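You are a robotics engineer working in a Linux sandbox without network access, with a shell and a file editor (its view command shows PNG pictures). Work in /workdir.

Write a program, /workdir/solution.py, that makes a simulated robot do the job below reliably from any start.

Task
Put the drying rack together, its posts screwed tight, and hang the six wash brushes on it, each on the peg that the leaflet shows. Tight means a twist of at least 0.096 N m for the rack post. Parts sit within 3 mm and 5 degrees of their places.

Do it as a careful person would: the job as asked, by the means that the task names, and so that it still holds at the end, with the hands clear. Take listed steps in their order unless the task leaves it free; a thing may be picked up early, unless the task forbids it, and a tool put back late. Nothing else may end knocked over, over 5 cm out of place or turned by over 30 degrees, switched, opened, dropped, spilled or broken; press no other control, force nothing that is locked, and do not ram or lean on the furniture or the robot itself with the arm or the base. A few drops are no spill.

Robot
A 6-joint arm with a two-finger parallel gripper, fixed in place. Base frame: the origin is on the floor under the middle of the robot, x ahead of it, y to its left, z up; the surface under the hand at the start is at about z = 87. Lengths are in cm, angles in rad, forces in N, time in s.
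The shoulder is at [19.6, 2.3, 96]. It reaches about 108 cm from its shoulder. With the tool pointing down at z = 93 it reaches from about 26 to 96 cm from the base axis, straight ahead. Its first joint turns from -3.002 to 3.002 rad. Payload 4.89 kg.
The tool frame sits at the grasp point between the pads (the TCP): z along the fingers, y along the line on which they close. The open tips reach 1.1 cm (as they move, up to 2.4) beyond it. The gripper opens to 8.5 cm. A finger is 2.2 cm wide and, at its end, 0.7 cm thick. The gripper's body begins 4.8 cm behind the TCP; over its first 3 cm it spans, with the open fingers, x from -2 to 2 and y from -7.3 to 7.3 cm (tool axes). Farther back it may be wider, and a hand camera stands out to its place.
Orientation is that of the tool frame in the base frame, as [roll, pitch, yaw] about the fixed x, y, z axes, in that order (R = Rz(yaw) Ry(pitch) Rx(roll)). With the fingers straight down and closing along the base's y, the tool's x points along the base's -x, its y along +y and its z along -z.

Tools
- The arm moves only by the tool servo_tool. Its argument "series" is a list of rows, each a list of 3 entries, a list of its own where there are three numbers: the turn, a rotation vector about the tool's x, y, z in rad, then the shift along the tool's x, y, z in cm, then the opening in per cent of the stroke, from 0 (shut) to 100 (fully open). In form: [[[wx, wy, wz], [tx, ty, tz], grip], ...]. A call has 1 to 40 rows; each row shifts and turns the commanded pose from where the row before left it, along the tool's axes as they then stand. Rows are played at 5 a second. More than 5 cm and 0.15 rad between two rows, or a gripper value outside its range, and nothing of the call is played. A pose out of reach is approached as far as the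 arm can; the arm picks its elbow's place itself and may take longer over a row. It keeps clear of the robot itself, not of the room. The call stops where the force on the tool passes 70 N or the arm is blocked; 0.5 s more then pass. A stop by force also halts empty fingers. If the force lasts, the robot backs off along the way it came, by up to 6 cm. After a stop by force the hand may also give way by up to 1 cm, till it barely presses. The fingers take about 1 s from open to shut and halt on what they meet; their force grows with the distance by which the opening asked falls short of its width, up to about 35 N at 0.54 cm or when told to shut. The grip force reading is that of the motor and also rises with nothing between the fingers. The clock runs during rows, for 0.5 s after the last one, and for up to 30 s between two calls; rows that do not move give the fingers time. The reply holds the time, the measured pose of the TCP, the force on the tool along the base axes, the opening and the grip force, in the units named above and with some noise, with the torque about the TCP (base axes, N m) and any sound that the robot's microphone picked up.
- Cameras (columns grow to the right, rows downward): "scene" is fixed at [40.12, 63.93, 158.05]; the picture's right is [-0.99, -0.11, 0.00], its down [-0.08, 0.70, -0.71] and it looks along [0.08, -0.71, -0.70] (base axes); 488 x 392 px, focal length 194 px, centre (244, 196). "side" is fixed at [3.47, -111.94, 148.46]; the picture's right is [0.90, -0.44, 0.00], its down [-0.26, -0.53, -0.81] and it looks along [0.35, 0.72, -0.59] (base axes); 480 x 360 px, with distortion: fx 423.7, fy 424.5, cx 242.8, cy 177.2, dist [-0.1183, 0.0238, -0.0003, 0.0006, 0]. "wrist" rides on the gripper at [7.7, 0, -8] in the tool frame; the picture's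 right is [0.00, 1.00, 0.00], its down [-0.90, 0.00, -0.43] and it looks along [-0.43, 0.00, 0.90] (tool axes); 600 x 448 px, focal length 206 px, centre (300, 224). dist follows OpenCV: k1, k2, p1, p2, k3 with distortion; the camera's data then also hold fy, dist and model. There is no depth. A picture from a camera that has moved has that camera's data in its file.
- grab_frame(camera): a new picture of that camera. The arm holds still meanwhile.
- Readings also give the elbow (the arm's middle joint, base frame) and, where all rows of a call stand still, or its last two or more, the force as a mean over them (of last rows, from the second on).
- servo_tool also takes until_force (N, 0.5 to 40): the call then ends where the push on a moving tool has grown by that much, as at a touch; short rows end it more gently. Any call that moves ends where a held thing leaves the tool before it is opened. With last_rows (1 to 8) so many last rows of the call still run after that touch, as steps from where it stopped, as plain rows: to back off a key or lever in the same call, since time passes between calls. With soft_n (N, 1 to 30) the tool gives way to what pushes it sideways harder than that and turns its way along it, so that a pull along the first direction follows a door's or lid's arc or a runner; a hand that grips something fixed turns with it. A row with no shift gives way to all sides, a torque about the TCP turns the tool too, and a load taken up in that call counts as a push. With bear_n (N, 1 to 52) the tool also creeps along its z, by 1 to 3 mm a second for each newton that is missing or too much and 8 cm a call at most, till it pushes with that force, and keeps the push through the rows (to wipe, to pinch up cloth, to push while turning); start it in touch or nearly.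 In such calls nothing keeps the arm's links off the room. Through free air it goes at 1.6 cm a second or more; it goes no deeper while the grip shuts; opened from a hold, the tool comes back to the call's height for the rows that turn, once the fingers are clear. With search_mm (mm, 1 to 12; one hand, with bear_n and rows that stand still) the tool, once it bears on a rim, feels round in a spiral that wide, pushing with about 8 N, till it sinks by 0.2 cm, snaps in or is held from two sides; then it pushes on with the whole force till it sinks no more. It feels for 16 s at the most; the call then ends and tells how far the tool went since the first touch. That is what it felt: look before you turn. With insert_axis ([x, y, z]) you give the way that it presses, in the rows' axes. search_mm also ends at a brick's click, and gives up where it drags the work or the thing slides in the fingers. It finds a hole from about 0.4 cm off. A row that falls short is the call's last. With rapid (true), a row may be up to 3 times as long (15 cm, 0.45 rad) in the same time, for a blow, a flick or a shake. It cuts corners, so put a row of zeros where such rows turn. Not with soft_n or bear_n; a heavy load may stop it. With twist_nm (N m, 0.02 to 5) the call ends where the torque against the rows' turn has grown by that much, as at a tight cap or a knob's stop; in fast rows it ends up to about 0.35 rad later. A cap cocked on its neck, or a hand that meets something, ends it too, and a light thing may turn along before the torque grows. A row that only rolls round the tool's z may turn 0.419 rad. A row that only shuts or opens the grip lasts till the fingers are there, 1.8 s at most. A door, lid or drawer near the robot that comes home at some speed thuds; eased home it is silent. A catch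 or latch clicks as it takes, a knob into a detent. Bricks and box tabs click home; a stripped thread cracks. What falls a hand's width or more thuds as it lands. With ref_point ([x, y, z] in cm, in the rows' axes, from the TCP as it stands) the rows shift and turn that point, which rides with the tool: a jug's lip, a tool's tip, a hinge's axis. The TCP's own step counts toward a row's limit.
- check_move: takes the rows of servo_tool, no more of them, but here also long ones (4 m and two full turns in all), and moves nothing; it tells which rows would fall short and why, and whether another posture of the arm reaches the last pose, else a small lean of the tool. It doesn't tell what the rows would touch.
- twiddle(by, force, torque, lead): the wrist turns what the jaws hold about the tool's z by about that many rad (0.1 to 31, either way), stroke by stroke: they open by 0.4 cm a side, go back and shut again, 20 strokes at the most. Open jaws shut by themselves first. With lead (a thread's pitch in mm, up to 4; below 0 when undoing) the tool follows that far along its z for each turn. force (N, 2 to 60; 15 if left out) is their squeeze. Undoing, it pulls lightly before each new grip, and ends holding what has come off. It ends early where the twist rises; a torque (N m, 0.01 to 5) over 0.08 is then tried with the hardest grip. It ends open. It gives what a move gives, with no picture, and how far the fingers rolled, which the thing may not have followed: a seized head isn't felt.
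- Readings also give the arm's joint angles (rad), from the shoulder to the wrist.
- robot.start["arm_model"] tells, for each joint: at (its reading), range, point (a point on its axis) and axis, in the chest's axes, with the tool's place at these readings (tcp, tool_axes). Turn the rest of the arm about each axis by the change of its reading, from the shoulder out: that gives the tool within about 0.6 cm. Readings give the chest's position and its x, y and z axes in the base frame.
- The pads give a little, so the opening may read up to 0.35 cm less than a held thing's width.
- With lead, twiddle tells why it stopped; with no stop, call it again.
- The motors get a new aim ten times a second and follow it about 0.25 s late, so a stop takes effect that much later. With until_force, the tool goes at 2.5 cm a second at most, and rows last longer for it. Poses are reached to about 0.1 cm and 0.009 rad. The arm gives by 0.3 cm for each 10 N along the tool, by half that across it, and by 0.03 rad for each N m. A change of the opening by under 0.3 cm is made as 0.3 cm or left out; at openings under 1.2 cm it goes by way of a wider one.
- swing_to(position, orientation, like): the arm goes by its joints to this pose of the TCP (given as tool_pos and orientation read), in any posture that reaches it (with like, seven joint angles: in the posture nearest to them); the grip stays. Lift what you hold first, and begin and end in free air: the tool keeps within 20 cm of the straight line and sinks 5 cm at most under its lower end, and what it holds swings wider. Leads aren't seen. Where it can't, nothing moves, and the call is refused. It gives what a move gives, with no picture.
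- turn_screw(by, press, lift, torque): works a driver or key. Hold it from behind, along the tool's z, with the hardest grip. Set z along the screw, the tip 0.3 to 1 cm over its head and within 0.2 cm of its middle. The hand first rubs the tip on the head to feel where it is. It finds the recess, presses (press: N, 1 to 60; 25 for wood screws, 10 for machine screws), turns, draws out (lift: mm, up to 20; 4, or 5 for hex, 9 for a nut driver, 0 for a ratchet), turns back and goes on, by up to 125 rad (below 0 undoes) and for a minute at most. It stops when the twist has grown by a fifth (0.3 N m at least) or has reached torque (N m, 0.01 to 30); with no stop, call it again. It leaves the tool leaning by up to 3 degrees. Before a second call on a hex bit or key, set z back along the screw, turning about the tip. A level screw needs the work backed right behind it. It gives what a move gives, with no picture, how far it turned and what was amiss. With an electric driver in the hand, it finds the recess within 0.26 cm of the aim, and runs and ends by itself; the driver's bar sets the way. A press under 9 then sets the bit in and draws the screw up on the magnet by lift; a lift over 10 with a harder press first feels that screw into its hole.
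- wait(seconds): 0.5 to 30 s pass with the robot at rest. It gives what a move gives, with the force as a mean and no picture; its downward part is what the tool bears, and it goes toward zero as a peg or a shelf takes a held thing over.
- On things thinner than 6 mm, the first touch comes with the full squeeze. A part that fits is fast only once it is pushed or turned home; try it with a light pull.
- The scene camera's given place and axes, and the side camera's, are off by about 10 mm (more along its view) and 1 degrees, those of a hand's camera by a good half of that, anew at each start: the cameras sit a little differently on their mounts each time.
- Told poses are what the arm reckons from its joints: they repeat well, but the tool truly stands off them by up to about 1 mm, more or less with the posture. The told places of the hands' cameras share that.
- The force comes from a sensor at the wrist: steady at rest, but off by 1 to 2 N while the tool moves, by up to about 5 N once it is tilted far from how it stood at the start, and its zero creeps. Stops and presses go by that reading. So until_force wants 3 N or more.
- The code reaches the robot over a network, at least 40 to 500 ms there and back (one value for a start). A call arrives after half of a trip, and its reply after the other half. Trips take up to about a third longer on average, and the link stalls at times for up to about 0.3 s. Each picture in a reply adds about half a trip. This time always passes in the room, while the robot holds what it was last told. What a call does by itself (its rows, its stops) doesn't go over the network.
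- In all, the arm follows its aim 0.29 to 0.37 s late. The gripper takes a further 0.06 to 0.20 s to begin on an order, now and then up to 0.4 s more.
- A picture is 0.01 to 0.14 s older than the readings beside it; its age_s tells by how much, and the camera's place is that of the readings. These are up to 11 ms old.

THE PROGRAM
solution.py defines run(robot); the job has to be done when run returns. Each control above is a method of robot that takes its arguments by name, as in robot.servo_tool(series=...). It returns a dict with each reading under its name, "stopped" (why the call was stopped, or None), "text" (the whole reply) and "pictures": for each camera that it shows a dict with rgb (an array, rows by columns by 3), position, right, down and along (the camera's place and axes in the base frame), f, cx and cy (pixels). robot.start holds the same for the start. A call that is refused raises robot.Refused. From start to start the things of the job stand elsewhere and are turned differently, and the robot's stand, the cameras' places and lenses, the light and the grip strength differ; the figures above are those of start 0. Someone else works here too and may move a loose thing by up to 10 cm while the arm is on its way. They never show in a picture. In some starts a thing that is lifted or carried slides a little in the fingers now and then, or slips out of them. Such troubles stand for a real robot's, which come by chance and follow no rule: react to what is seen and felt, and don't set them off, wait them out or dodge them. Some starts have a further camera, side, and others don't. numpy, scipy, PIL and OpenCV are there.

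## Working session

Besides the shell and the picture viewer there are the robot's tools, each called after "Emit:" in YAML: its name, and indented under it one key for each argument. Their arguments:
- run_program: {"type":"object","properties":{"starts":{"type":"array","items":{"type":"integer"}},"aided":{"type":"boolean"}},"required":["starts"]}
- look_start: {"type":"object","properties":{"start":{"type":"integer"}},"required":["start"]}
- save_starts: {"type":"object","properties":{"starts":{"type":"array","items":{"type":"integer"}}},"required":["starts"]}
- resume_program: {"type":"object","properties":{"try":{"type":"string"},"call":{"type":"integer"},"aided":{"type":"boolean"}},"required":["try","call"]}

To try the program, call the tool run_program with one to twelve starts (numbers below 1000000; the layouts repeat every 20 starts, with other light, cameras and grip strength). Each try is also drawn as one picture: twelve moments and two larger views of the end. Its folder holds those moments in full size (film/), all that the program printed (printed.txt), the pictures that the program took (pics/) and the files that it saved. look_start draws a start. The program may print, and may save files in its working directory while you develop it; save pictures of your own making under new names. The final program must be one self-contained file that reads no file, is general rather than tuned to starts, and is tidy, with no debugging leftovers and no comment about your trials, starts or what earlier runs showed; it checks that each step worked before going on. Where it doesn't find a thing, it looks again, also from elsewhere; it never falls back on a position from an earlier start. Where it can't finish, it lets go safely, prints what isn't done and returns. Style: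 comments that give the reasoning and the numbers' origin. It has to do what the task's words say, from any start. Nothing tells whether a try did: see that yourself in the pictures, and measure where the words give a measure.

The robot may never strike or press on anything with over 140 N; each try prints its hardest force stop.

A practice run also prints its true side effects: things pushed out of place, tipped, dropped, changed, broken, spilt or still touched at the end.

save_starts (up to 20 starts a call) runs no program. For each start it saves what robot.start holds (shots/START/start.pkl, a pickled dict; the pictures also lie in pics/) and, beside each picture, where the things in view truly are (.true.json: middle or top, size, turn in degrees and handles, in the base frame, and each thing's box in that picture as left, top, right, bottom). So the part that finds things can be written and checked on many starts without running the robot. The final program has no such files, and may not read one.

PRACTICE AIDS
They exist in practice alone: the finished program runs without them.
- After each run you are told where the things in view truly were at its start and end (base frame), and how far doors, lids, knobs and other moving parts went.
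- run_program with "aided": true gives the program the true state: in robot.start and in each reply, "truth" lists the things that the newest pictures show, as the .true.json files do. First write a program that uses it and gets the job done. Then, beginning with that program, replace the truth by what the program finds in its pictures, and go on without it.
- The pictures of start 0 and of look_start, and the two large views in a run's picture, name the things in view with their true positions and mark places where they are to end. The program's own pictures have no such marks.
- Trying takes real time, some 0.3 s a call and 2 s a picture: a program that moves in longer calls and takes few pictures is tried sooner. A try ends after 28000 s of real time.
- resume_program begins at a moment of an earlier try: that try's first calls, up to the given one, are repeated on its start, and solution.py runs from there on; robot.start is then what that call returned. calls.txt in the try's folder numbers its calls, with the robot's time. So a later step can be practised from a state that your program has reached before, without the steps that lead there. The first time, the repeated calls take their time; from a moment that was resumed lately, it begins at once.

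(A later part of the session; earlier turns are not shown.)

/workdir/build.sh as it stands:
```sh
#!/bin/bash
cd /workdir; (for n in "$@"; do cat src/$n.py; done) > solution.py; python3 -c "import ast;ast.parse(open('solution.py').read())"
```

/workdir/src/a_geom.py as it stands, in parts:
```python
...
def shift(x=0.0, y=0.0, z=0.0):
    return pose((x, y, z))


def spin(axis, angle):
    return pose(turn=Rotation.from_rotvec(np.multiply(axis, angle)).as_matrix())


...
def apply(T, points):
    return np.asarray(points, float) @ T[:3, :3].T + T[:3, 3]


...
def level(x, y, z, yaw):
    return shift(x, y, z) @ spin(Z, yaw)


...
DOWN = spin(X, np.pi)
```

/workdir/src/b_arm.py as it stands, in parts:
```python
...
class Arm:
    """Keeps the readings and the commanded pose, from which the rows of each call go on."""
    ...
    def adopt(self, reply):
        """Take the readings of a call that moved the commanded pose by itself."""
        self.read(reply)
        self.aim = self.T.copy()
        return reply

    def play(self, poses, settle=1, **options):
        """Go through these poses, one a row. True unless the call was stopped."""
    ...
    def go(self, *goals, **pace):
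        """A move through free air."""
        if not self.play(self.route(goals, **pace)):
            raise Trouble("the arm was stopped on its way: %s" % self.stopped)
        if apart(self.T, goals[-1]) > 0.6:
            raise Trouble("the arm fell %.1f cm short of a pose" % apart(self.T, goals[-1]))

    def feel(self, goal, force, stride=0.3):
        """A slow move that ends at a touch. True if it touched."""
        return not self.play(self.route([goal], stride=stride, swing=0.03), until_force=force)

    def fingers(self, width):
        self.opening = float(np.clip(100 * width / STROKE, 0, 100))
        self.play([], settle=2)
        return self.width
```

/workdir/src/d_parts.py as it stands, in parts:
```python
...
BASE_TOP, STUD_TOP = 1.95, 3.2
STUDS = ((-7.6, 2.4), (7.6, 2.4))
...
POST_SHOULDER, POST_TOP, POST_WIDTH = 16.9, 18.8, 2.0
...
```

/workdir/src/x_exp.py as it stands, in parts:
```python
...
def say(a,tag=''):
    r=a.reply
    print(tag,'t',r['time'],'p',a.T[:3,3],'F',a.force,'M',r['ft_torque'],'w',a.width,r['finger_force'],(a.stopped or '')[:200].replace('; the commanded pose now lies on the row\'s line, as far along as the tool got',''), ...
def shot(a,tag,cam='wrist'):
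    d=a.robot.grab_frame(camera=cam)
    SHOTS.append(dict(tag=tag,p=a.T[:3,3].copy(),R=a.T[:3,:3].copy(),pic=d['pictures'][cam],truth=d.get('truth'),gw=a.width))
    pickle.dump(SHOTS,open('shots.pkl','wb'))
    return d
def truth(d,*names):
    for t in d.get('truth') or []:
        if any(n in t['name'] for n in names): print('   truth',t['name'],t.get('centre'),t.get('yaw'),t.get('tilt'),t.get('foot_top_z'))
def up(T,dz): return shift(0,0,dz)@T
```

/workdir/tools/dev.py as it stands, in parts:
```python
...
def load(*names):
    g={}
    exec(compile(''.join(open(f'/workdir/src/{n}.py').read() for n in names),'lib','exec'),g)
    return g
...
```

```bash
cd /workdir && cat src/x_exp.py src/y2.py tools/dev.py tools/model.py tools/sheet.py tools/crop.py
```

```text
import pickle
np.set_printoptions(precision=3,suppress=True,linewidth=200)
SHOTS=[]
def say(a,tag=''):
    r=a.reply
    print(tag,'t',r['time'],'p',a.T[:3,3],'F',a.force,'M',r['ft_torque'],'w',a.width,r['finger_force'],(a.stopped or '')[:200].replace('; the commanded pose now lies on the row\'s line, as far along as the tool got',''),[ (k,v) for k,v in r.items() if not k.startswith('stopped') and k not in ('stopped','text','pictures','truth','time','tool_pos','orientation','contact_force','ft_torque','grip_width','finger_force','joint angles','elbow','chest position','chest axes',"joints allow a turn about the tool's z of")])
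def shot(a,tag,cam='wrist'):
    d=a.robot.grab_frame(camera=cam)
    SHOTS.append(dict(tag=tag,p=a.T[:3,3].copy(),R=a.T[:3,:3].copy(),pic=d['pictures'][cam],truth=d.get('truth'),gw=a.width))
    pickle.dump(SHOTS,open('shots.pkl','wb'))
    return d
def truth(d,*names):
    for t in d.get('truth') or []:
        if any(n in t['name'] for n in names): print('   truth',t['name'],t.get('centre'),t.get('yaw'),t.get('tilt'),t.get('foot_top_z'))
def up(T,dz): return shift(0,0,dz)@T
def run(robot):
    a=Arm(robot)
    B=level(46.425,-61.922,87.03,np.radians(-89.15))
    a.fingers(5.6)
    for k,D in enumerate((level(36.751,-56.646,87.03,np.radians(-88.69)),level(36.403,-69.514,87.03,np.radians(-88.0)))):
        hold=shift(0,0,0.85+2.25)@DOWN
        G=D@hold
        a.go(up(G,12)); a.go(up(G,3)); shot(a,'over dish')
        a.feel(G,4); a.fingers(3.7); say(a,'dish grip')
        a.go(up(G,3.5)); a.play([],settle=3); say(a,'lifted'); shot(a,'dish held')
        P=B@shift(*RECESSES[k],RECESS_FLOOR)@hold
        a.go(up(P,2)); a.go(up(P,1.1)); shot(a,'dish over')
        a.feel(up(P,-.3),4,.1); say(a,'dish down'); print('   gap',a.T[2,3]-P[2,3])
        a.fingers(5.6); a.go(up(P,5)); truth(shot(a,'dish put'),'dish','base')
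    a.fingers(4.5)
    Pp=level(48.206,-36.197,88.23,0)
    hold=shift(0,0,POST_SHOULDER-1.2)@spin(Z,np.pi)@DOWN
    G=Pp@hold
    a.go(up(a.aim,16)); a.go(up(G,7)); shot(a,'over post'); a.feel(G,4); shot(a,'at post'); a.fingers(0); say(a,'post grip'); shot(a,'post gripped')
    a.go(up(G,3.5),stride=.5); a.play([],settle=3); say(a,'lifted'); truth(shot(a,'post held'),'post')
    S=level(*apply(B,(*STUDS[1],BASE_TOP)),0)@hold
    a.go(up(S,2.8)); a.go(up(S,1.7)); truth(shot(a,'post over'),'post')
    a.feel(up(S,-.1),4,.1); say(a,'post down'); print('   gap',a.T[2,3]-S[2,3]); truth(shot(a,'post on'),'post')
    a.play([],settle=4,bear_n=8); say(a,'bear'); print('   gap',a.T[2,3]-S[2,3])
    for i in range(6):
        r=a.adopt(robot.twiddle(by=6.28,force=25,torque=0.13,lead=1.0)); print(r['text']); print('   gap',a.T[2,3]-S[2,3]); truth(shot(a,'twiddled'),'post','base')
import pickle,cv2,numpy as np,sys,glob
np.set_printoptions(precision=3,suppress=True,linewidth=200)
def load(*names):
    g={}
    exec(compile(''.join(open(f'/workdir/src/{n}.py').read() for n in names),'lib','exec'),g)
    return g
def old_views(L,run,mode='mix'):
    S=[s for s in pickle.load(open(run+'/shots.pkl','rb'))]
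    W=[s for s in S if s['pic']['rgb'].shape[1]==600]
    M=[np.linalg.inv(L['pose'](s['p'],s['R']))@L['told_camera'](s['pic']) for s in W]
    st=np.array([L['step_between'](M[0],m) for m in M])
    lens=L['Lens'](M[0]@L['nudge'](np.median(st,0))); lens.mount[:3,3]=[7.7,0,-8]
    V=[]
    for s in S:
        H=L['pose'](s['p'],s['R']); C=L['told_camera'](s['pic'])@np.linalg.inv(lens.mount)
        if mode=='mix': H[:3,:3]=C[:3,:3]
        if mode=='cam': H=C; H[:3,3]-=[-0.012,0.081,-0.01]
        v=L['View'](s['pic'],H,8.5 if s['gw'] is None else s['gw'],lens) if s['pic']['rgb'].shape[1]==600 else None
        if v: v.tag=s['tag']
        V.append(v)
    return V,lens,st
def draw(L,view,items,k=3,crop=True,pad=15,mask=False,label=None,gamma=1):
    im=cv2.resize(np.clip(255*(view.rgb[:,:,::-1]/255)**gamma,0,255).astype(np.uint8),None,fx=k,fy=k,interpolation=cv2.INTER_CUBIC)
    allp=[]
    for e,T in items:
        t=L['Trace'](e,T,view,3)
        if not t.count: continue
        o,s=t.nearest(0.7); allp.append(t.uv)
        for p,oo,ss in zip(t.uv,o,s):
            good=abs(oo)<0.6 and ss>0.3
            cv2.circle(im,tuple(np.rint(((p+0.5)*k-0.5)*8).astype(int)),6,(0,255,0) if good else (255,0,255),-1,cv2.LINE_AA,3)
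    if mask:
        m=cv2.resize(view.free(),None,fx=k,fy=k,interpolation=cv2.INTER_NEAREST)
        im[cv2.morphologyEx(m,cv2.MORPH_GRADIENT,np.ones((2,2),np.uint8))>0]=(255,255,0)
    if crop and allp:
        p=np.vstack(allp); a=np.maximum(p.min(0)-pad,0).astype(int)*k; b=(p.max(0)+pad).astype(int)*k
        im=im[a[1]:b[1],a[0]:b[0]].copy()
    if label: cv2.putText(im,label,(5,18),0,.55,(0,255,255),2)
    return im
def tile(ims,out,W=1800):
    rows=[[]];w=0
    for i in ims:
        if w+i.shape[1]>W and rows[-1]: rows.append([]);w=0
        rows[-1].append(i[:,:W]);w+=i.shape[1]
    R=[]
    for r in rows:
        H=max(i.shape[0] for i in r); r=np.hstack([cv2.copyMakeBorder(i,0,H-i.shape[0],0,0,0) for i in r]); R.append(r)
    W=max(r.shape[1] for r in R)
    cv2.imwrite(out,np.vstack([cv2.copyMakeBorder(r,0,2,0,W-r.shape[1],0) for r in R]))
from dev import *
import time
L=load('a_geom','c_vision'); globals().update(L)
mode=sys.argv[1]
V,lens,st=old_views(L,'runs/004_start0',mode); V=[v for v in V if v]
M0=lens.mount.copy()
lens.mount=M0@nudge(np.array([-0.0463,0.4548,-1.0,-0.0001,-0.0011,-0.0012])); lens.doubt_px=4
def seg(a,b,n): # fixed count
    return norm(np.subtract(a,b))/n
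def fx(c,n):
    c=np.asarray(c,float); return norm(np.diff(np.vstack([c,c[:1]]),axis=0),axis=1).sum()/n
def base(p):
    o=oblong(p['L'],p['W'],p['r']); t=[prism(o,0,p['h'],pitch=fx(o,300))]
    for s in (1,-1):
        o=oblong(p['rl'],p['rw'],0,s*p['rx'],p['ry']); t.append(outline(o[::-1],p['h'],1,p['rd'],pitch=fx(o,120)))
        t.append(rod((s*p['sx'],p['sy'],p['h']+.1),(s*p['sx'],p['sy'],2.9),p['sr'],pitch=(2.8-p['h'])/6))
    return Edges(*t)
def dish(p):
    o=oblong(p['L'],p['W'],p['r']); i=oblong(p['L']-2*p['t'],p['W']-2*p['t'],max(p['r']-p['t'],.1))
    return Edges(outline(o,p['h'],1,1.4,pitch=fx(o,140)),outline(i[::-1],p['h'],1,1.4,pitch=fx(i,130)))
def rail(p):
    o=oblong(p['L'],p['W']); t=[prism(o,0,p['h'],pitch=fx(o,250))]
    for s in (1,-1):
        c=circle(s*p['hx'],0,p['hr']); t.append(outline(c,p['h'],pitch=fx(c,24)))
    for k in range(6):
        x=(k-2.5)*p['pitch']; y=-1.2
        t+=[rod((x,y-.1,p['z0']),(x,y-2.5,p['z1']),p['pr'],pitch=.2)]
        R=shift(x,y,p['z1'])@spin(X,np.pi/2)
        t+=[moved(R,rod((0,0,p['k1']),(0,0,p['k2']),p['kr'],p['kr2'],pitch=(p['k2']-p['k1'])/3))]
        c=circle(0,0,p['kr2']); t+=[moved(R,outline(c,p['k2'],1,.3,pitch=fx(c,6)))]
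    return Edges(*t)
def brush(p,w,l):
    e=-(l-0.9); f0=e+p['bl']; f1=f0+p['fl']
    a=np.arcsin(p['nw']/p['R'])
    half=[(f1,w/2),(f1+p['s0'],w/2),(f1+p['s1'],p['w1']),(p['xm'],p['w2']),(p['xn'],p['w3']),(-p['R']*np.cos(a),p['nw'])]
    h=np.array(half); o=np.vstack([h*[1,-1],arc(0,0,p['R'],-np.pi+a,np.pi-a)[1:-1],h[::-1]])
    pit=norm(np.diff(o,axis=0),axis=1).sum()/130
    t=[prism(o,0,p['t'],closed=False,pitch=pit)]
    c=circle(0,0,p['r']); t.append(outline(c,p['t'],pitch=fx(c,24)))
    zt=p['t']/2+p['bt']/2
    o=[(f0,w/2+p['bw']),(e+p['e'],w/2+p['bw2']),(e+p['e'],-w/2-p['bw2']),(f0,-w/2-p['bw'])]
    t.append(outline(o,zt,1,p['bt'],closed=False,pitch=norm(np.diff(o,axis=0),axis=1).sum()/40))
    for x in (f0,f1): t.append(outline([(x,-w/2),(x,w/2)],p['t'],closed=False,pitch=w/10))
    return Edges(*t)
def post(p):
    t=[rod((0,0,2.5),(0,0,16.5),p['r'],pitch=.25)]
    c=circle(0,0,p['rt']); t.append(outline(c,p['h'],1,3,pitch=fx(c,30)))
    t.append(rod((0,0,17.3),(0,0,18.3),p['pr'],pitch=.2))
    c=circle(0,0,p['pt']); t.append(outline(c,p['H'],1,1,pitch=fx(c,12)))
    return Edges(*t)
def holder(p):
    o=oblong(p['L'],p['W'],p['r']); return Edges(prism(o,0,p['h'],pitch=fx(o,150)))
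P=dict(base=dict(L=24.4,W=9.8,r=.8,h=1.8,rl=11.2,rw=4.2,rx=5.85,ry=-1.7,rd=.8,sx=7.6,sy=2.4,sr=.25),
 dish=dict(L=11,W=4,r=.5,t=.2,h=1.7),rail=dict(L=23,W=2.4,h=1.6,hx=7.6,hr=.47,pitch=3.75,z0=.8,z1=.8,pr=.18,k1=2.75,k2=3.1,kr=.28,kr2=.1),
 brush=dict(bl=2.75,fl=1.85,nw=.72,R=.9,s0=.6,s1=1.95,w1=.65,xm=-4.5,w2=.7,xn=-1.8,w3=.62,t=.65,r=.47,bt=.5,bw=0,bw2=-.05,e=0),
 post=dict(r=.95,rt=.95,h=17.0,pr=.4,pt=.25,H=18.8),holder=dict(L=12,W=5.6,r=.1,h=2.3))
FIX={'base.rd','brush.nw'}
d=np.radians
def at(x,y,z,yaw,off=(0,0,0)): return level(x,y,z,d(yaw))@shift(*off)
O=[('base',base,at(46.4,-61.9,87,-89)),('dish',dish,at(36.7,-56.6,87,-89)),('dish',dish,at(36.4,-69.5,87,-88)),('rail',rail,at(27.7,-60.9,87,-86,(0,1.55,0))),
 ('post',post,at(47.8,-29.8,88.2,0)),('post',post,at(48.2,-36.2,88.2,0)),('holder',holder,at(48,-33,87,-86))]
for x,y,w,l in [(30.3,-35.8,3.4,15.1),(29.9,-23.5,3,14.7),(31.1,-44,2.6,14.3),(30.5,-27.6,2.2,13.9),(31.3,-39.8,1.8,13.5),(31.1,-31.6,1.4,13.1)]:
    O.append(('brush',lambda p,w=w,l=l:brush(p,w,l),at(x,y,88.2,3,(l/2-.9,0,0))))
O=[list(o) for o in O]
def near(T): return [v for v in V if apart(v.camera,T)<32]
t0=time.time()
for o in O:
    f=fit(o[1](P[o[0]]),o[2],near(o[2]),[.2,.2,0,0,0,.02]); o[2]=f.T; print(o[0],f.T[:3,3],np.degrees(heading(f.T)).round(2),round(f.support,2),f.count)
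print(time.time()-t0)
names=[f'{k}.{n}' for k in P for n in P[k]]
dz=0
for it in range(7):
    n=6+1+3*len(O)+len(names)+6*len(V); H=np.zeros((n,n)); g=np.zeros(n); vo=n-6*len(V); rs=[]
    for k,o in enumerate(O):
        E=o[1](P[o[0]]); D={}
        for nm in P[o[0]]:
            q=dict(P[o[0]]); q[nm]+=1e-3; D[nm]=(o[1](q).table-E.table)/1e-3
        for vi,v in enumerate(V):
            if apart(v.camera,o[2])>32: continue
            t=Trace(E,o[2],v,3)
            if not t.count: continue
            sp=1.2 if it<3 else .8
            off,s=t.nearest(sp); w=weights(off,s,sp)/.3**2; J=np.zeros((t.count,n)); rs.append(off[s>.5])
            J[:,:6]=t.by_camera; J[:,6]=t.by_part[:,2]; J[:,7+3*k:10+3*k]=t.by_part[:,[0,1,5]]; J[:,vo+6*vi:vo+6*vi+6]=t.by_camera
            eye=apply(inv(o[2]),v.camera[:3,3]); ac=unit(np.cross(E.way,eye-E.place))
            for nm,dd in D.items():
                mv=(dd[:,:3]+dd[:,12:13]*ac)[t.seen]
                J[:,7+3*len(O)+names.index(f'{o[0]}.{nm}')]=(t.by_part[:,:3]*mv).sum(1)
            H+=J.T@(J*w[:,None]); g+=J.T@(w*off)
    if it==0:
        H0=[v.hand.copy() for v in V]; acc=np.zeros((len(V),6))
    pv=np.tile([1/.02**2]*3+[1/.0007**2]*3,len(V))*10
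    pr=np.r_[np.ones(7+3*len(O)),[1e9 if a in FIX else 100 for a in names],pv]
    g[vo:]-=pv*acc.ravel()
    x=np.linalg.solve(H+np.diag(pr),g)
    lens.mount=lens.mount@nudge(x[:6]); dz+=x[6]; acc+=x[vo:].reshape(-1,6)
    for vi,v in enumerate(V): v.hand=H0[vi]@lens.mount@nudge(acc[vi])@inv(lens.mount)
    for k,o in enumerate(O): a=x[7+3*k:10+3*k]; o[2]=o[2]@nudge(np.array([a[0],a[1],x[6],0,0,a[2]]))
    for i,nm in enumerate(names): a,b=nm.split('.'); P[a][b]+=x[7+3*len(O)+i]
    print(it,step_between(M0,lens.mount)*[1,1,1,1e3,1e3,1e3],round(dz,3),np.median(abs(np.concatenate(rs))).round(3),acc.std(0)*1000)
for k in P: print(k,{a:round(float(b),2) for a,b in P[k].items()})
for o in O: print(o[0],o[2][:3,3],np.degrees(heading(o[2])).round(2))
it=lambda ks:[(O[k][1](P[O[k][0]]),O[k][2]) for k in ks]
tile([draw(L,V[10],it([0]),4),draw(L,V[16],it([1]),4),draw(L,V[19],it([3]),3),draw(L,V[20],it([3]),3),draw(L,V[27],it([4,5,6]),4),draw(L,V[30],it([4,5,6]),4),draw(L,V[22],it([7,9,11]),4)],'my/d.png')
import sys,pickle,cv2,numpy as np
def sheet(ims,out,ncol=3,fx=1):
    ims=[cv2.resize(i,None,fx=fx,fy=fx,interpolation=cv2.INTER_CUBIC if fx>1 else cv2.INTER_AREA) for i in ims]
    while len(ims)%ncol: ims.append(np.zeros_like(ims[0]))
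    cv2.imwrite(out,np.vstack([np.hstack(ims[i:i+ncol]) for i in range(0,len(ims),ncol)]))
if __name__=='__main__':
    S=pickle.load(open(sys.argv[1]+'/shots.pkl','rb'))
    idx=eval(sys.argv[2]); ims=[]
    for i in idx:
        im=S[i]['pic']['rgb'][:,:,::-1].copy(); cv2.putText(im,f"{i} {S[i]['tag']}",(5,20),0,.6,(0,255,255),2); ims.append(im)
    sheet(ims,'my/s.png',int(sys.argv[3]),float(sys.argv[4]))
import sys,pickle,cv2,numpy as np
# crop.py run "[(i,x0,y0,x1,y1),...]" scale ncol
S=pickle.load(open(sys.argv[1]+'/shots.pkl','rb'))
fx=float(sys.argv[3]); ims=[]
for i,x0,y0,x1,y1 in eval(sys.argv[2]):
    im=S[i]['pic']['rgb'][y0:y1,x0:x1,::-1]
    if len(sys.argv)>5: im=(255*(im/255.)**float(sys.argv[5])).astype(np.uint8)
    im=cv2.resize(im,None,fx=fx,fy=fx,interpolation=cv2.INTER_CUBIC)
    cv2.putText(im,f"{i} ({x0},{y0})",(5,20),0,.6,(0,255,255),2); ims.append(im)
H=max(i.shape[0] for i in ims);W=max(i.shape[1] for i in ims)
ims=[cv2.copyMakeBorder(i,0,H-i.shape[0],0,W-i.shape[1],0) for i in ims]
n=int(sys.argv[4])
while len(ims)%n: ims.append(np.zeros_like(ims[0]))
cv2.imwrite('my/c.png',np.vstack([np.hstack(ims[i:i+n]) for i in range(0,len(ims),n)]))
```

```bash
cd /workdir && python3 -c "
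import pickle
S=pickle.load(open('runs/006_start0/shots.pkl','rb'))
for i,s in enumerate(S): print(i,s['tag'],s['p'],s['gw'])
S=pickle.load(open('runs/004_start0/shots.pkl','rb'))
for i,s in enumerate(S): print(i,s['tag'],s['p'],s['gw'])
" && python3 tools/sheet.py runs/006_start0 "[0,1,2,3,8,9,11,12,13]" 3 1; cat runs/006_start0/calls.txt | cut -c1-150 | tail -30
```

```text
0 over dish [ 36.76 -56.7   93.14] 5.63
1 dish held [ 36.77 -56.68  93.64] 4.0
2 dish over [ 44.69 -56.17  92.51] 4.0
3 dish put [ 44.67 -56.14  96.4 ] 5.6
4 over dish [ 36.44 -69.56  93.15] 5.6
5 dish held [ 36.46 -69.56  93.62] 4.0
6 dish over [ 44.87 -67.75  92.48] 4.0
7 dish put [ 44.85 -67.74  96.42] 5.6
8 over post [ 48.3  -36.22 111.05] 4.52
9 at post [ 48.3  -36.22 104.14] 4.52
10 post gripped [ 48.3  -36.23 104.15] 2.0
11 post held [ 48.28 -36.25 107.42] 2.0
12 post over [ 48.9  -69.46 106.36] 2.0
13 post on [ 48.9  -69.44 106.12] 2.0
14 twiddled [ 48.99 -69.52 105.57] 2.96
15 twiddled [ 49.03 -69.49 105.47] 2.96
16 twiddled [ 49.07 -69.47 105.47] 3.07
17 twiddled [ 49.01 -69.49 105.37] 2.96
18 twiddled [ 48.97 -69.5  105.32] 2.96
19 twiddled [ 48.98 -69.51 105.33] 2.96
0 cal [ 40.01 -55.04 116.03] 8.53
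1 cal [ 40.03 -55.01 114.01] 8.53
2 cal [ 35.97 -55.06 114.  ] 8.53
3 cal [ 35.97 -54.98 112.04] 8.53
4 cal [ 36.   -54.97 111.99] 8.53
5 cal [ 40.03 -54.99 111.99] 8.53
6 cal [ 40.03 -55.03 112.04] 8.53
7 cal [ 40.03 -55.03 112.03] 8.53
8 cal [ 35.97 -55.05 111.97] 8.53
9 base [ 48.05 -61.95  99.95] 8.53
10 base [ 47.   -54.93  94.01] 8.53
11 base [ 46.91 -69.01  93.94] 8.53
12 base [ 46.06 -64.01  96.  ] 8.53
13 base [ 45.95 -72.01  95.99] 8.53
14 base [ 42.01 -62.03  95.98] 8.53
15 base [ 36.01 -61.97  94.04] 8.53
16 base [ 33.02 -56.98  92.04] 8.53
17 base [ 30.02 -57.04  92.03] 8.53
18 base [ 24.03 -60.    92.97] 8.53
19 base [ 26.93 -66.03  92.96] 8.53
20 base [ 36.04 -59.96  93.04] 8.53
21 side [ 36.04 -59.96  93.04] 8.53
22 brush [ 31.9  -44.01  94.98] 8.53
23 brush [ 30.05 -39.99  94.04] 8.53
24 brush [ 27.08 -27.98  94.04] 8.53
25 brush [ 32.98 -34.99  94.01] 8.53
26 brush [ 32.99 -38.07  94.04] 8.53
27 brush [ 32.97 -27.96  93.97] 8.53
28 post [ 48.02 -32.96 111.02] 8.53
29 post [ 48.   -32.97 111.01] 8.53
30 post [ 47.97 -32.95 111.08] 8.53
31 post [ 45.   -32.99 111.95] 8.53
32 post [ 44.04 -33.01 112.04] 8.53
33 leaf [ 61.06 -75.04 101.2 ] 8.53
34 g100 [ 33.97 -81.94  94.  ] 8.53
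35 g75 [ 33.97 -81.94  94.  ] 6.44
36 g50 [ 33.97 -81.94  94.  ] 4.23
37 g25 [ 33.97 -81.94  94.  ] 2.12
38 g12 [ 33.97 -81.94  94.  ] 1.04
39 g0 [ 33.97 -81.94  94.  ] 0.0
40 side [ 33.97 -81.94  94.  ] 0.0
41 side [ 30.06 -81.98  99.97] 5.08
42 side [ 30.08 -82.03  99.97] 5.08
31 42.9 s grab_frame
32 44.5 s servo_tool
33 46.6 s servo_tool
34 50.3 s servo_tool
35 50.4 s grab_frame
36 56.1 s servo_tool
37 56.1 s grab_frame
38 58.1 s servo_tool
39 58.1 s grab_frame
40 60.5 s servo_tool
41 61.8 s servo_tool
42 61.9 s grab_frame
43 65.2 s servo_tool
44 66.3 s servo_tool
45 66.4 s grab_frame
46 68.2 s servo_tool
47 68.2 s grab_frame
48 69.8 s servo_tool
49 90.4 s twiddle
50 90.5 s grab_frame
51 119.7 s twiddle
52 119.8 s grab_frame
53 148.7 s twiddle
54 148.8 s grab_frame
55 177.9 s twiddle
56 177.9 s grab_frame
57 203.4 s twiddle
58 203.4 s grab_frame
59 215.8 s twiddle
60 215.9 s grab_frame
```

View /workdir/my/s.png

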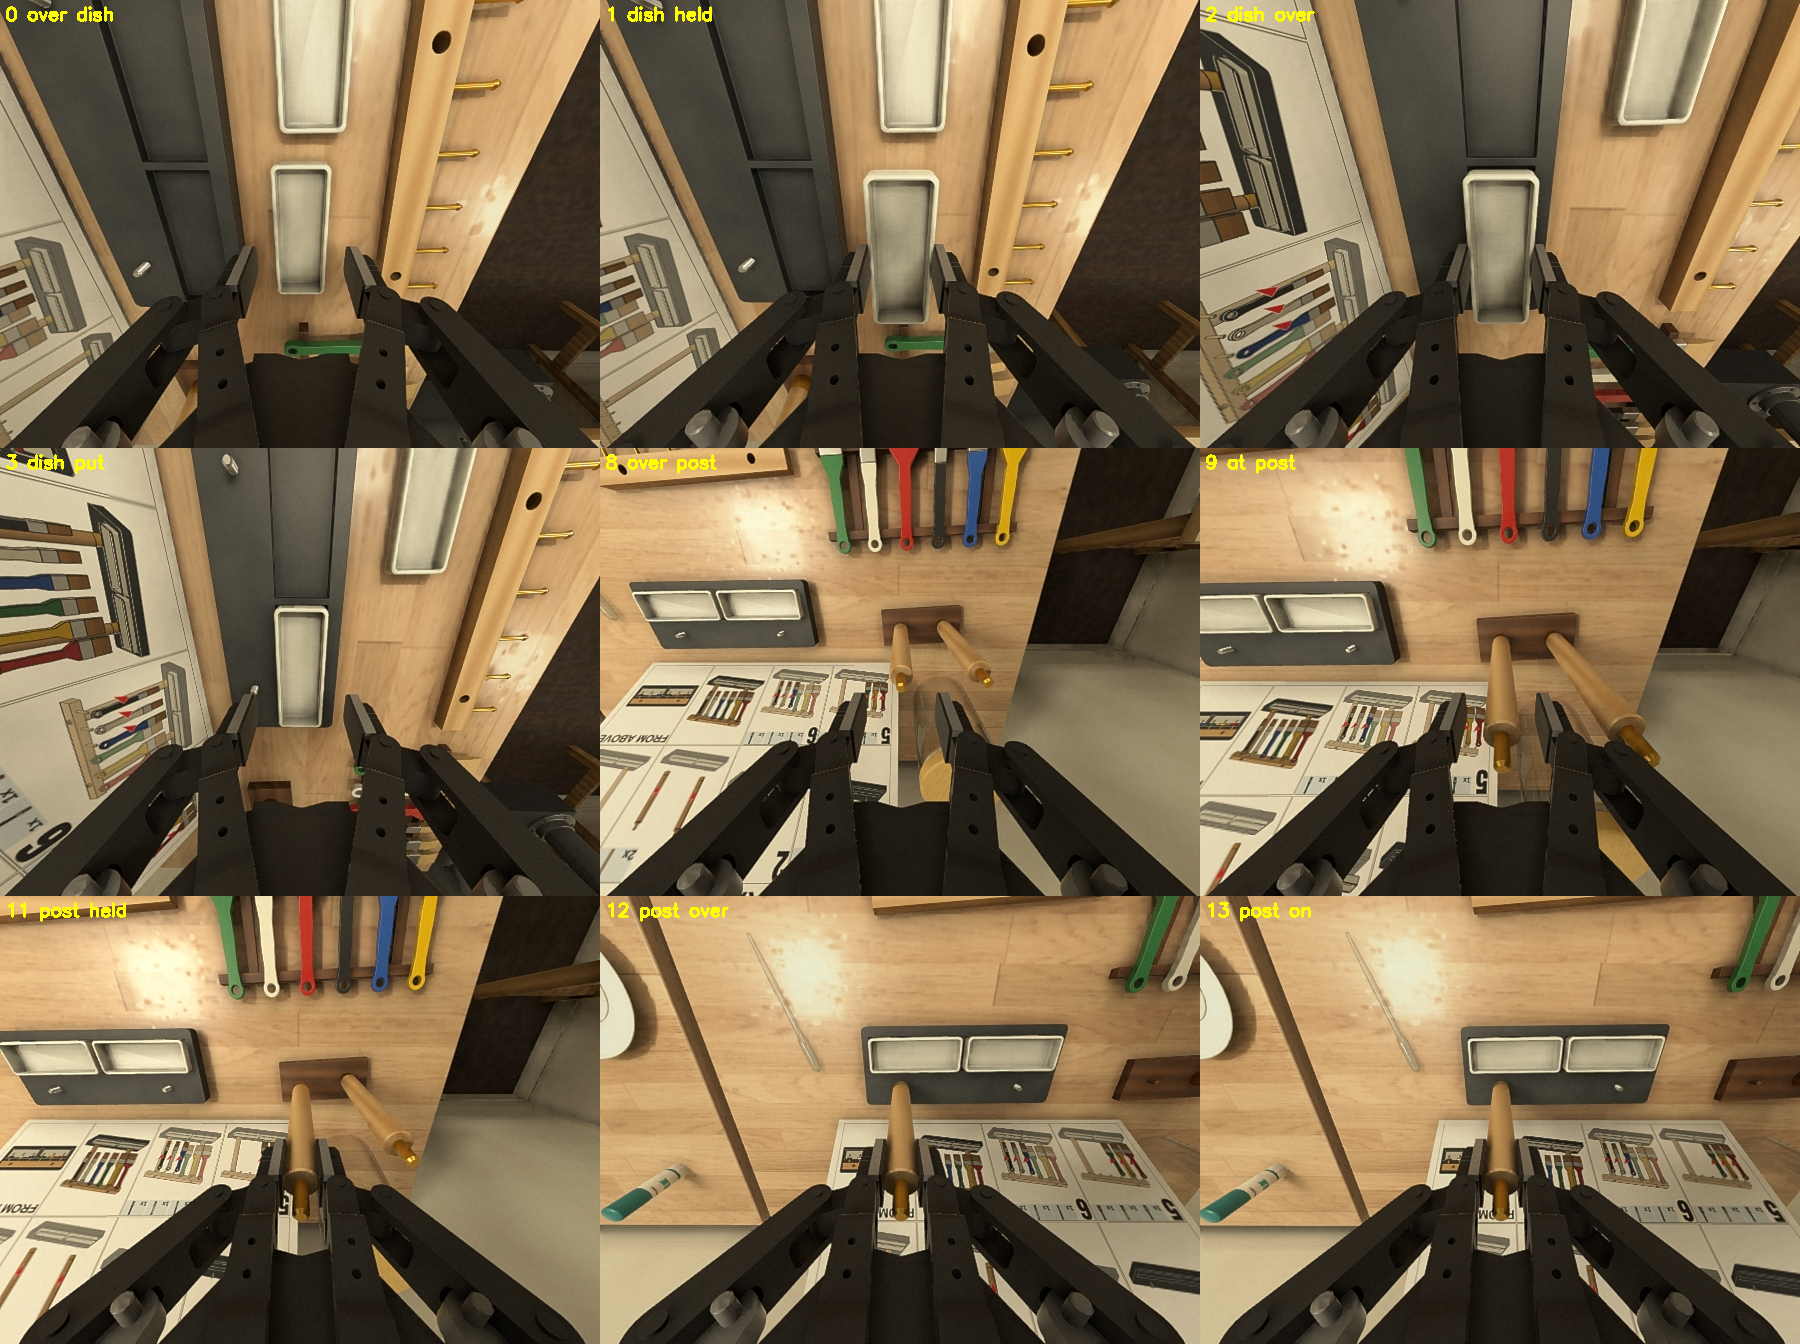

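View /workdir/start0/pics/000_side.png

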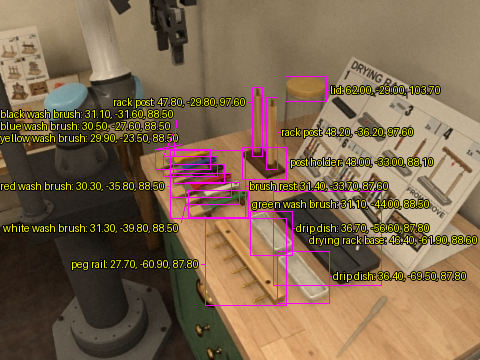

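```bash
cd /workdir && python3 tools/crop.py runs/004_start0 "[(33,0,0,600,448)]" 3 1; cat runs/006_start0/printed.txt | tail -60 | cut -c1-400; ls runs/006_start0 runs/006_start0/film; cat shots/0/pics/*scene*true.json | head -120
```

```text
   truth post holder [48.0, -33.0, 88.1] -86.0 0 [87.0, 89.3]
time: 177.9
tool_pos: [49.01, -69.49, 105.37]
orientation: [3.14, -0.012, 0.011]
contact_force: [0.4, -0.4, 0.2]
mean force: [0.23, -0.29, 0.25]
ft_torque: [0.05, 0.05, 0.0]
grip_width: 2.96
finger_force: 0.0
joint angles: [-1.185, 0.836, 0.0, 0.607, 1.45, 1.56, 1.948]
elbow: [18.5, -28.9, 124.5]
chest position: [-0.0, 0.02, 95.99]
chest axes: [[1.0, 0.0, 0.0], [0.0, 1.0, 0.0], [0.0, 0.0, 1.0]]
fingers rolled: 6.283
strokes: 3
   gap 0.6899999999999977
   truth drying rack base [46.4, -61.9, 88.6] -89.0 0 [87.0, 90.2]
   truth rack post [47.8, -29.8, 97.6] -86.0 0 [88.2, 107.0]
   truth rack post [49.0, -69.5, 98.5] -85.0 0 [89.1, 107.9]
   truth post holder [48.0, -33.0, 88.1] -86.0 0 [87.0, 89.3]
time: 203.4
tool_pos: [48.97, -69.5, 105.32]
orientation: [3.136, -0.012, 0.438]
contact_force: [0.5, -0.5, -0.2]
mean force: [0.42, -0.37, -0.11]
ft_torque: [0.06, 0.06, 0.0]
grip_width: 2.96
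finger_force: 0.0
joint angles: [-1.185, 0.836, 0.0, 0.606, 1.447, 1.559, 1.518]
elbow: [18.51, -29.01, 124.5]
chest position: [-0.0, 0.02, 95.99]
chest axes: [[1.0, 0.0, 0.0], [0.0, 1.0, 0.0], [0.0, 0.0, 1.0]]
fingers rolled: 2.862
strokes: 3
stopped: the twist at the wrist rose to the torque asked for
   gap 0.6399999999999864
   truth drying rack base [46.4, -61.9, 88.6] -89.0 0 [87.0, 90.2]
   truth rack post [47.8, -29.8, 97.6] -86.0 0 [88.2, 107.0]
   truth rack post [49.0, -69.5, 98.4] 62.0 0 [89.0, 107.8]
   truth post holder [48.0, -33.0, 88.1] -86.0 0 [87.0, 89.3]
time: 215.8
tool_pos: [48.98, -69.51, 105.33]
orientation: [3.138, -0.012, 0.379]
contact_force: [0.2, -0.5, 0.3]
mean force: [0.22, -0.45, 0.2]
ft_torque: [0.07, 0.03, 0.01]
grip_width: 2.96
finger_force: 0.1
joint angles: [-1.185, 0.84, 0.0, 0.6, 1.443, 1.559, 1.578]
elbow: [18.5, -29.02, 124.39]
chest position: [-0.0, 0.02, 95.99]
chest axes: [[1.0, 0.0, 0.0], [0.0, 1.0, 0.0], [0.0, 0.0, 1.0]]
fingers rolled: 0.0
strokes: 2
stopped: the twist at the wrist rose to the torque asked for
   gap 0.6499999999999915
   truth drying rack base [46.4, -61.9, 88.6] -89.0 0 [87.0, 90.2]
   truth rack post [47.8, -29.8, 97.6] -86.0 0 [88.2, 107.0]
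   truth rack post [49.0, -69.5, 98.4] 57.0 0 [89.0, 107.8]
   truth post holder [48.0, -33.0, 88.1] -86.0 0 [87.0, 89.3]
runs/006_start0:
calls.txt
film
film.png
pics
printed.txt
shots.pkl
solution.py

runs/006_start0/film:
00_0s.png
01_12s.png
02_17s.png
03_30s.png
04_42s.png
05_47s.png
06_62s.png
07_68s.png
08_120s.png
09_178s.png
10_203s.png
11_216s.png
{"time_s": 0.0, "things": [{"name": "drying rack base", "centre": [46.4, -61.9, 88.6], "size": [24.4, 9.8, 3.2], "yaw": -89.0, "tilt": 0, "foot_top_z": [87.0, 90.2], "box": [246, 133, 262, 153]}, {"name": "drip dish", "centre": [36.7, -56.6, 87.8], "size": [11.0, 4.0, 1.7], "yaw": -89.0, "tilt": 0, "foot_top_z": [87.0, 88.7], "box": [265, 142, 271, 152]}, {"name": "drip dish", "centre": [36.4, -69.5, 87.8], "size": [11.0, 4.0, 1.7], "yaw": -88.0, "tilt": 0, "foot_top_z": [87.0, 88.7], "box": [266, 134, 272, 143]}, {"name": "peg rail", "centre": [27.7, -60.9, 87.8], "size": [23.0, 5.5, 1.6], "yaw": -86.0, "tilt": 0, "foot_top_z": [87.0, 88.6], "box": [276, 136, 286, 155]}, {"name": "red wash brush", "centre": [30.3, -35.8, 88.5], "size": [3.4, 0.7, 15.1], "yaw": -87.0, "tilt": 90, "foot_top_z": [88.2, 88.9], "box": [266, 163, 291, 167]}, {"name": "yellow wash brush", "centre": [29.9, -23.5, 88.5], "size": [3.0, 0.7, 14.7], "yaw": -87.0, "tilt": 90, "foot_top_z": [88.2, 88.9], "box": [266, 175, 292, 180]}, {"name": "green wash brush", "centre": [31.1, -44.0, 88.5], "size": [2.6, 0.7, 14.3], "yaw": -87.0, "tilt": 90, "foot_top_z": [88.2, 88.9], "box": [265, 155, 288, 159]}, {"name": "blue wash brush", "centre": [30.5, -27.6, 88.5], "size": [2.2, 0.7, 13.9], "yaw": -87.0, "tilt": 90, "foot_top_z": [88.2, 88.9], "box": [266, 171, 290, 174]}, {"name": "white wash brush", "centre": [31.3, -39.8, 88.5], "size": [1.8, 0.7, 13.5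], "yaw": -87.0, "tilt": 90, "foot_top_z": [88.2, 88.9], "box": [266, 159, 287, 162]}, {"name": "black wash brush", "centre": [31.1, -31.6, 88.5], "size": [1.8, 0.7, 13.1], "yaw": -87.0, "tilt": 90, "foot_top_z": [88.2, 88.9], "box": [266, 167, 288, 170]}, {"name": "rack post", "centre": [47.8, -29.8, 97.6], "size": [2.0, 2.0, 18.8], "yaw": -86.0, "tilt": 0, "foot_top_z": [88.2, 107.0], "box": [247, 140, 251, 170]}, {"name": "rack post", "centre": [48.2, -36.2, 97.6], "size": [2.0, 2.0, 18.8], "yaw": -86.0, "tilt": 0, "foot_top_z": [88.2, 107.0]}, {"name": "brush rest", "centre": [31.4, -33.7, 87.6], "size": [24.4, 9.5, 1.2], "yaw": -87.0, "tilt": 0, "foot_top_z": [87.0, 88.2], "box": [268, 158, 286, 182]}, {"name": "post holder", "centre": [48.0, -33.0, 88.1], "size": [12.0, 5.6, 2.3], "yaw": -86.0, "tilt": 0, "foot_top_z": [87.0, 89.3], "box": [244, 160, 253, 173]}, {"name": "lid", "centre": [62.0, -29.0, 103.7], "size": [10.0, 10.0, 2.5], "yaw": -180.0, "tilt": 0, "foot_top_z": [102.4, 105.0], "box": [214, 138, 232, 151]}]}
```

View /workdir/my/c.png

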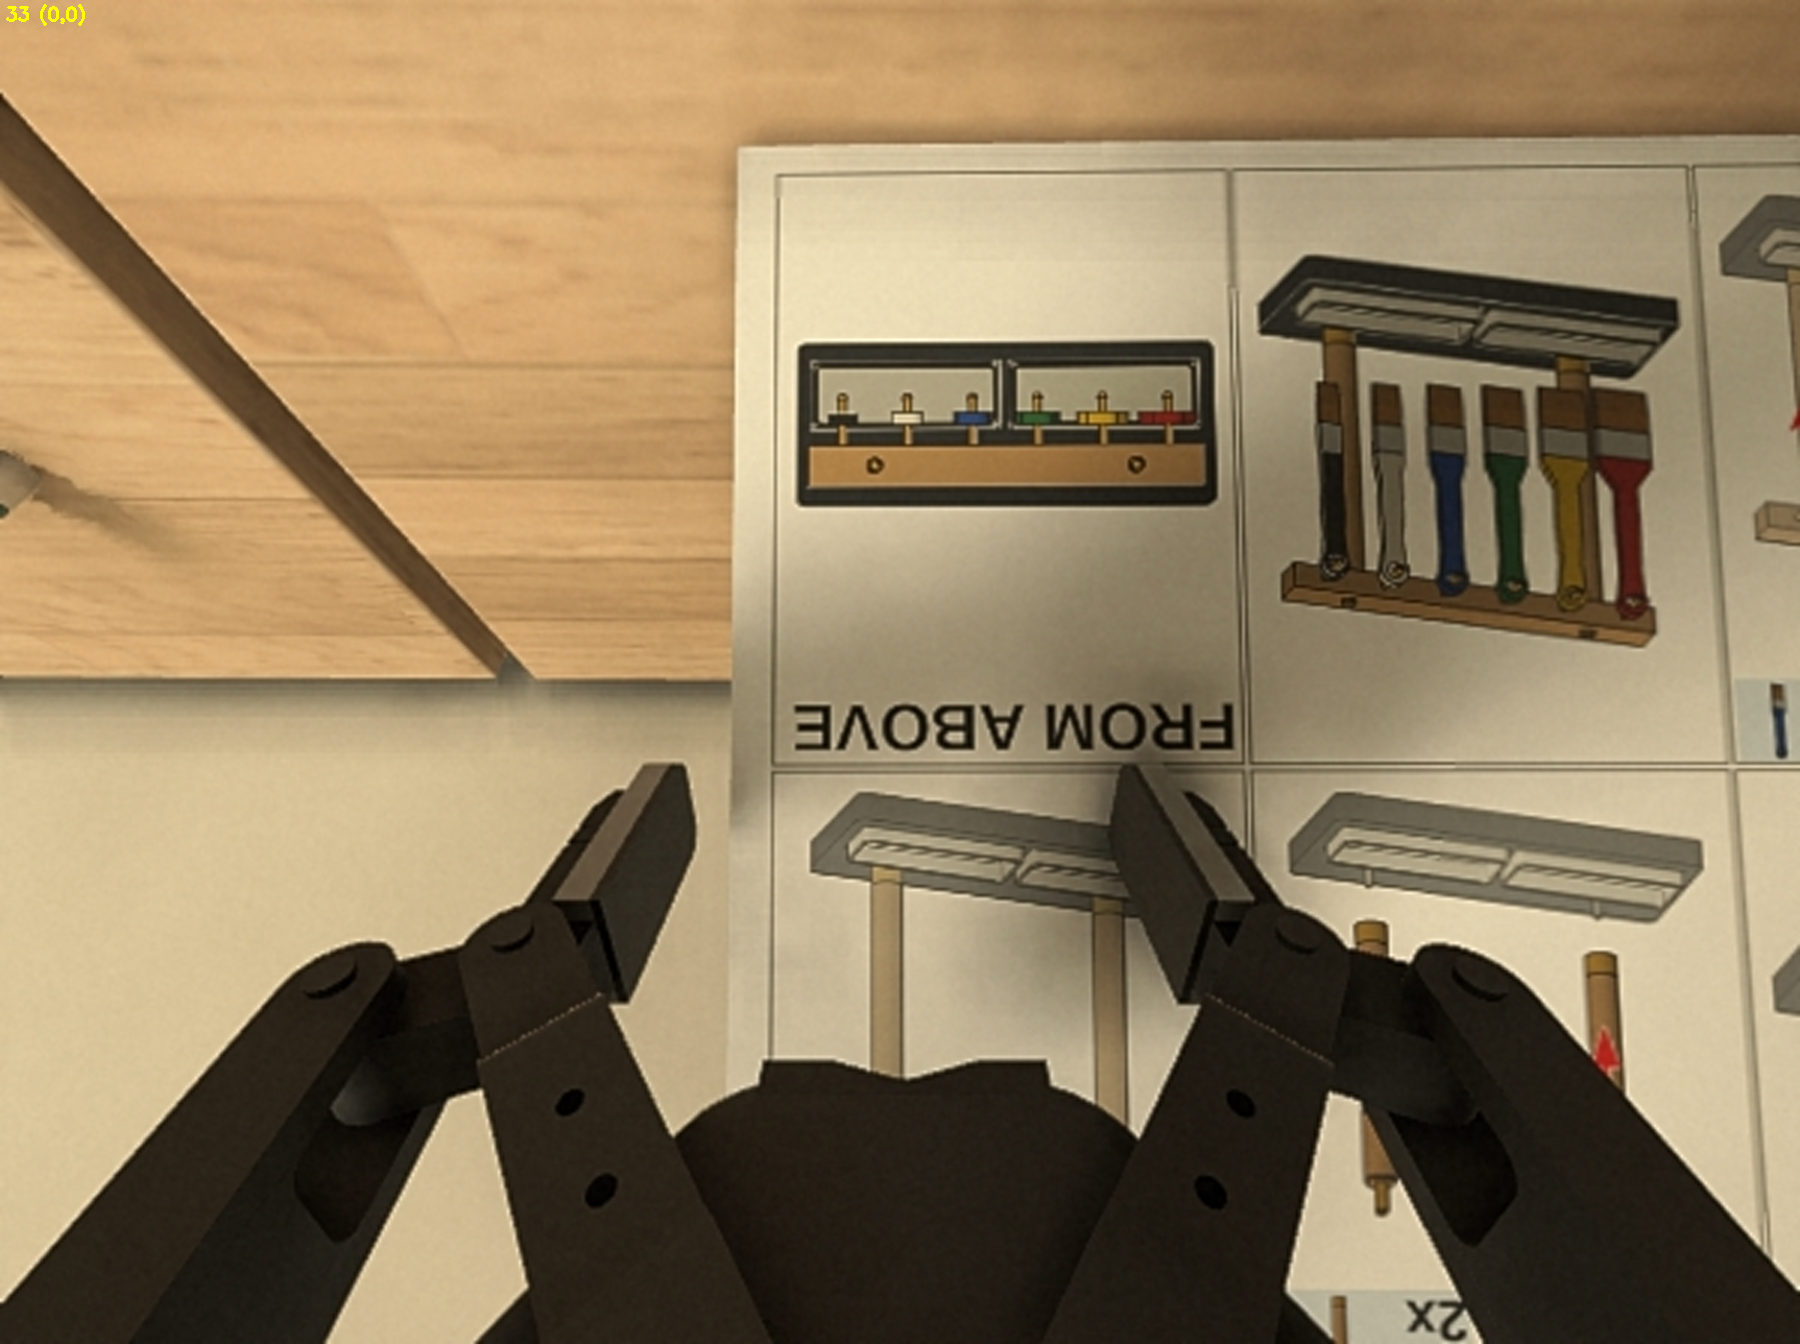

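```bash
cd /workdir && cat > src/y3.py <<'EOF'
def run(robot):
    print(list(robot.start.keys()))
    if 'arm_model' not in robot.start:
        robot.start['arm_model']=pickle.load(open('/workdir/shots/0/start.pkl','rb'))['arm_model']
    a=Arm(robot)
    B=level(46.425,-61.922,87.03,np.radians(-89.15))
    a.fingers(4.5)
    a.go(up(a.aim,8))
    Pp=level(47.798,-29.81,88.23,0)
    hold=shift(0,0,POST_SHOULDER-1.2)@spin(Z,np.pi)@DOWN
    G=Pp@hold
    a.go(up(G,9)); a.go(up(G,2)); a.go(G,stride=.5); shot(a,'at post'); a.fingers(0); say(a,'post grip')
    a.go(up(G,3.5),stride=.5); a.play([],settle=3); say(a,'lifted'); truth(shot(a,'post held'),'post')
    S=level(*apply(B,(*STUDS[0],BASE_TOP)),0)@hold
    a.go(up(S,2.8)); a.go(up(S,1.7)); say(a,'over'); print(S[:3,3]); truth(shot(a,'post over'),'post')
    a.feel(up(S,-.1),4,.1); say(a,'post down'); print('   gap',a.T[2,3]-S[2,3]); truth(shot(a,'post on'),'post')
    r=a.adopt(robot.twiddle(by=31,force=25,torque=0.14,lead=1.0)); print(r['text']); print('   gap',a.T[2,3]-S[2,3]); truth(shot(a,'twiddled'),'post','base')
    a.fingers(4.5); a.go(up(a.aim,8))
    # rail
    R=level(29.299,-60.847,87.03,np.radians(-86.23))
    hold=shift(0,0,0.3+2.35)@DOWN
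    G=R@hold
    a.fingers(4.0)
    a.go(up(G,24)); a.go(up(G,4)); shot(a,'over rail'); a.go(G,stride=.5); say(a,'at rail'); a.fingers(0); say(a,'rail grip'); shot(a,'rail gripped')
    a.go(up(G,3),stride=.5); a.play([],settle=3); say(a,'lifted'); shot(a,'rail held')
    P=B@shift(0,2.4,BASE_TOP+POST_SHOULDER)@hold
    a.go(up(G,23)); a.go(up(P,4)); shot(a,'rail over'); a.go(up(P,2.4)); say(a,'over'); truth(shot(a,'rail over2'),'rail')
    a.feel(up(P,-.2),5,.1); say(a,'rail down'); print('   gap',a.T[2,3]-P[2,3]); truth(shot(a,'rail on'),'rail')
    a.feel(up(P,-.8),15,.05); say(a,'rail pushed'); print('   gap',a.T[2,3]-P[2,3]); truth(shot(a,'rail on'),'rail')
    a.feel(up(P,.5),4,.05); say(a,'rail pulled'); print('   gap',a.T[2,3]-P[2,3]); truth(shot(a,'rail pulled'),'rail')
    a.feel(up(P,-.8),12,.05); say(a,'rail pushed'); print('   gap',a.T[2,3]-P[2,3])
    a.fingers(4.0); a.go(up(P,6)); truth(shot(a,'rail put'),'rail','base','post')
EOF
./build.sh a_geom b_arm c_vision d_parts x_exp y3
```

```text
(no output)
```

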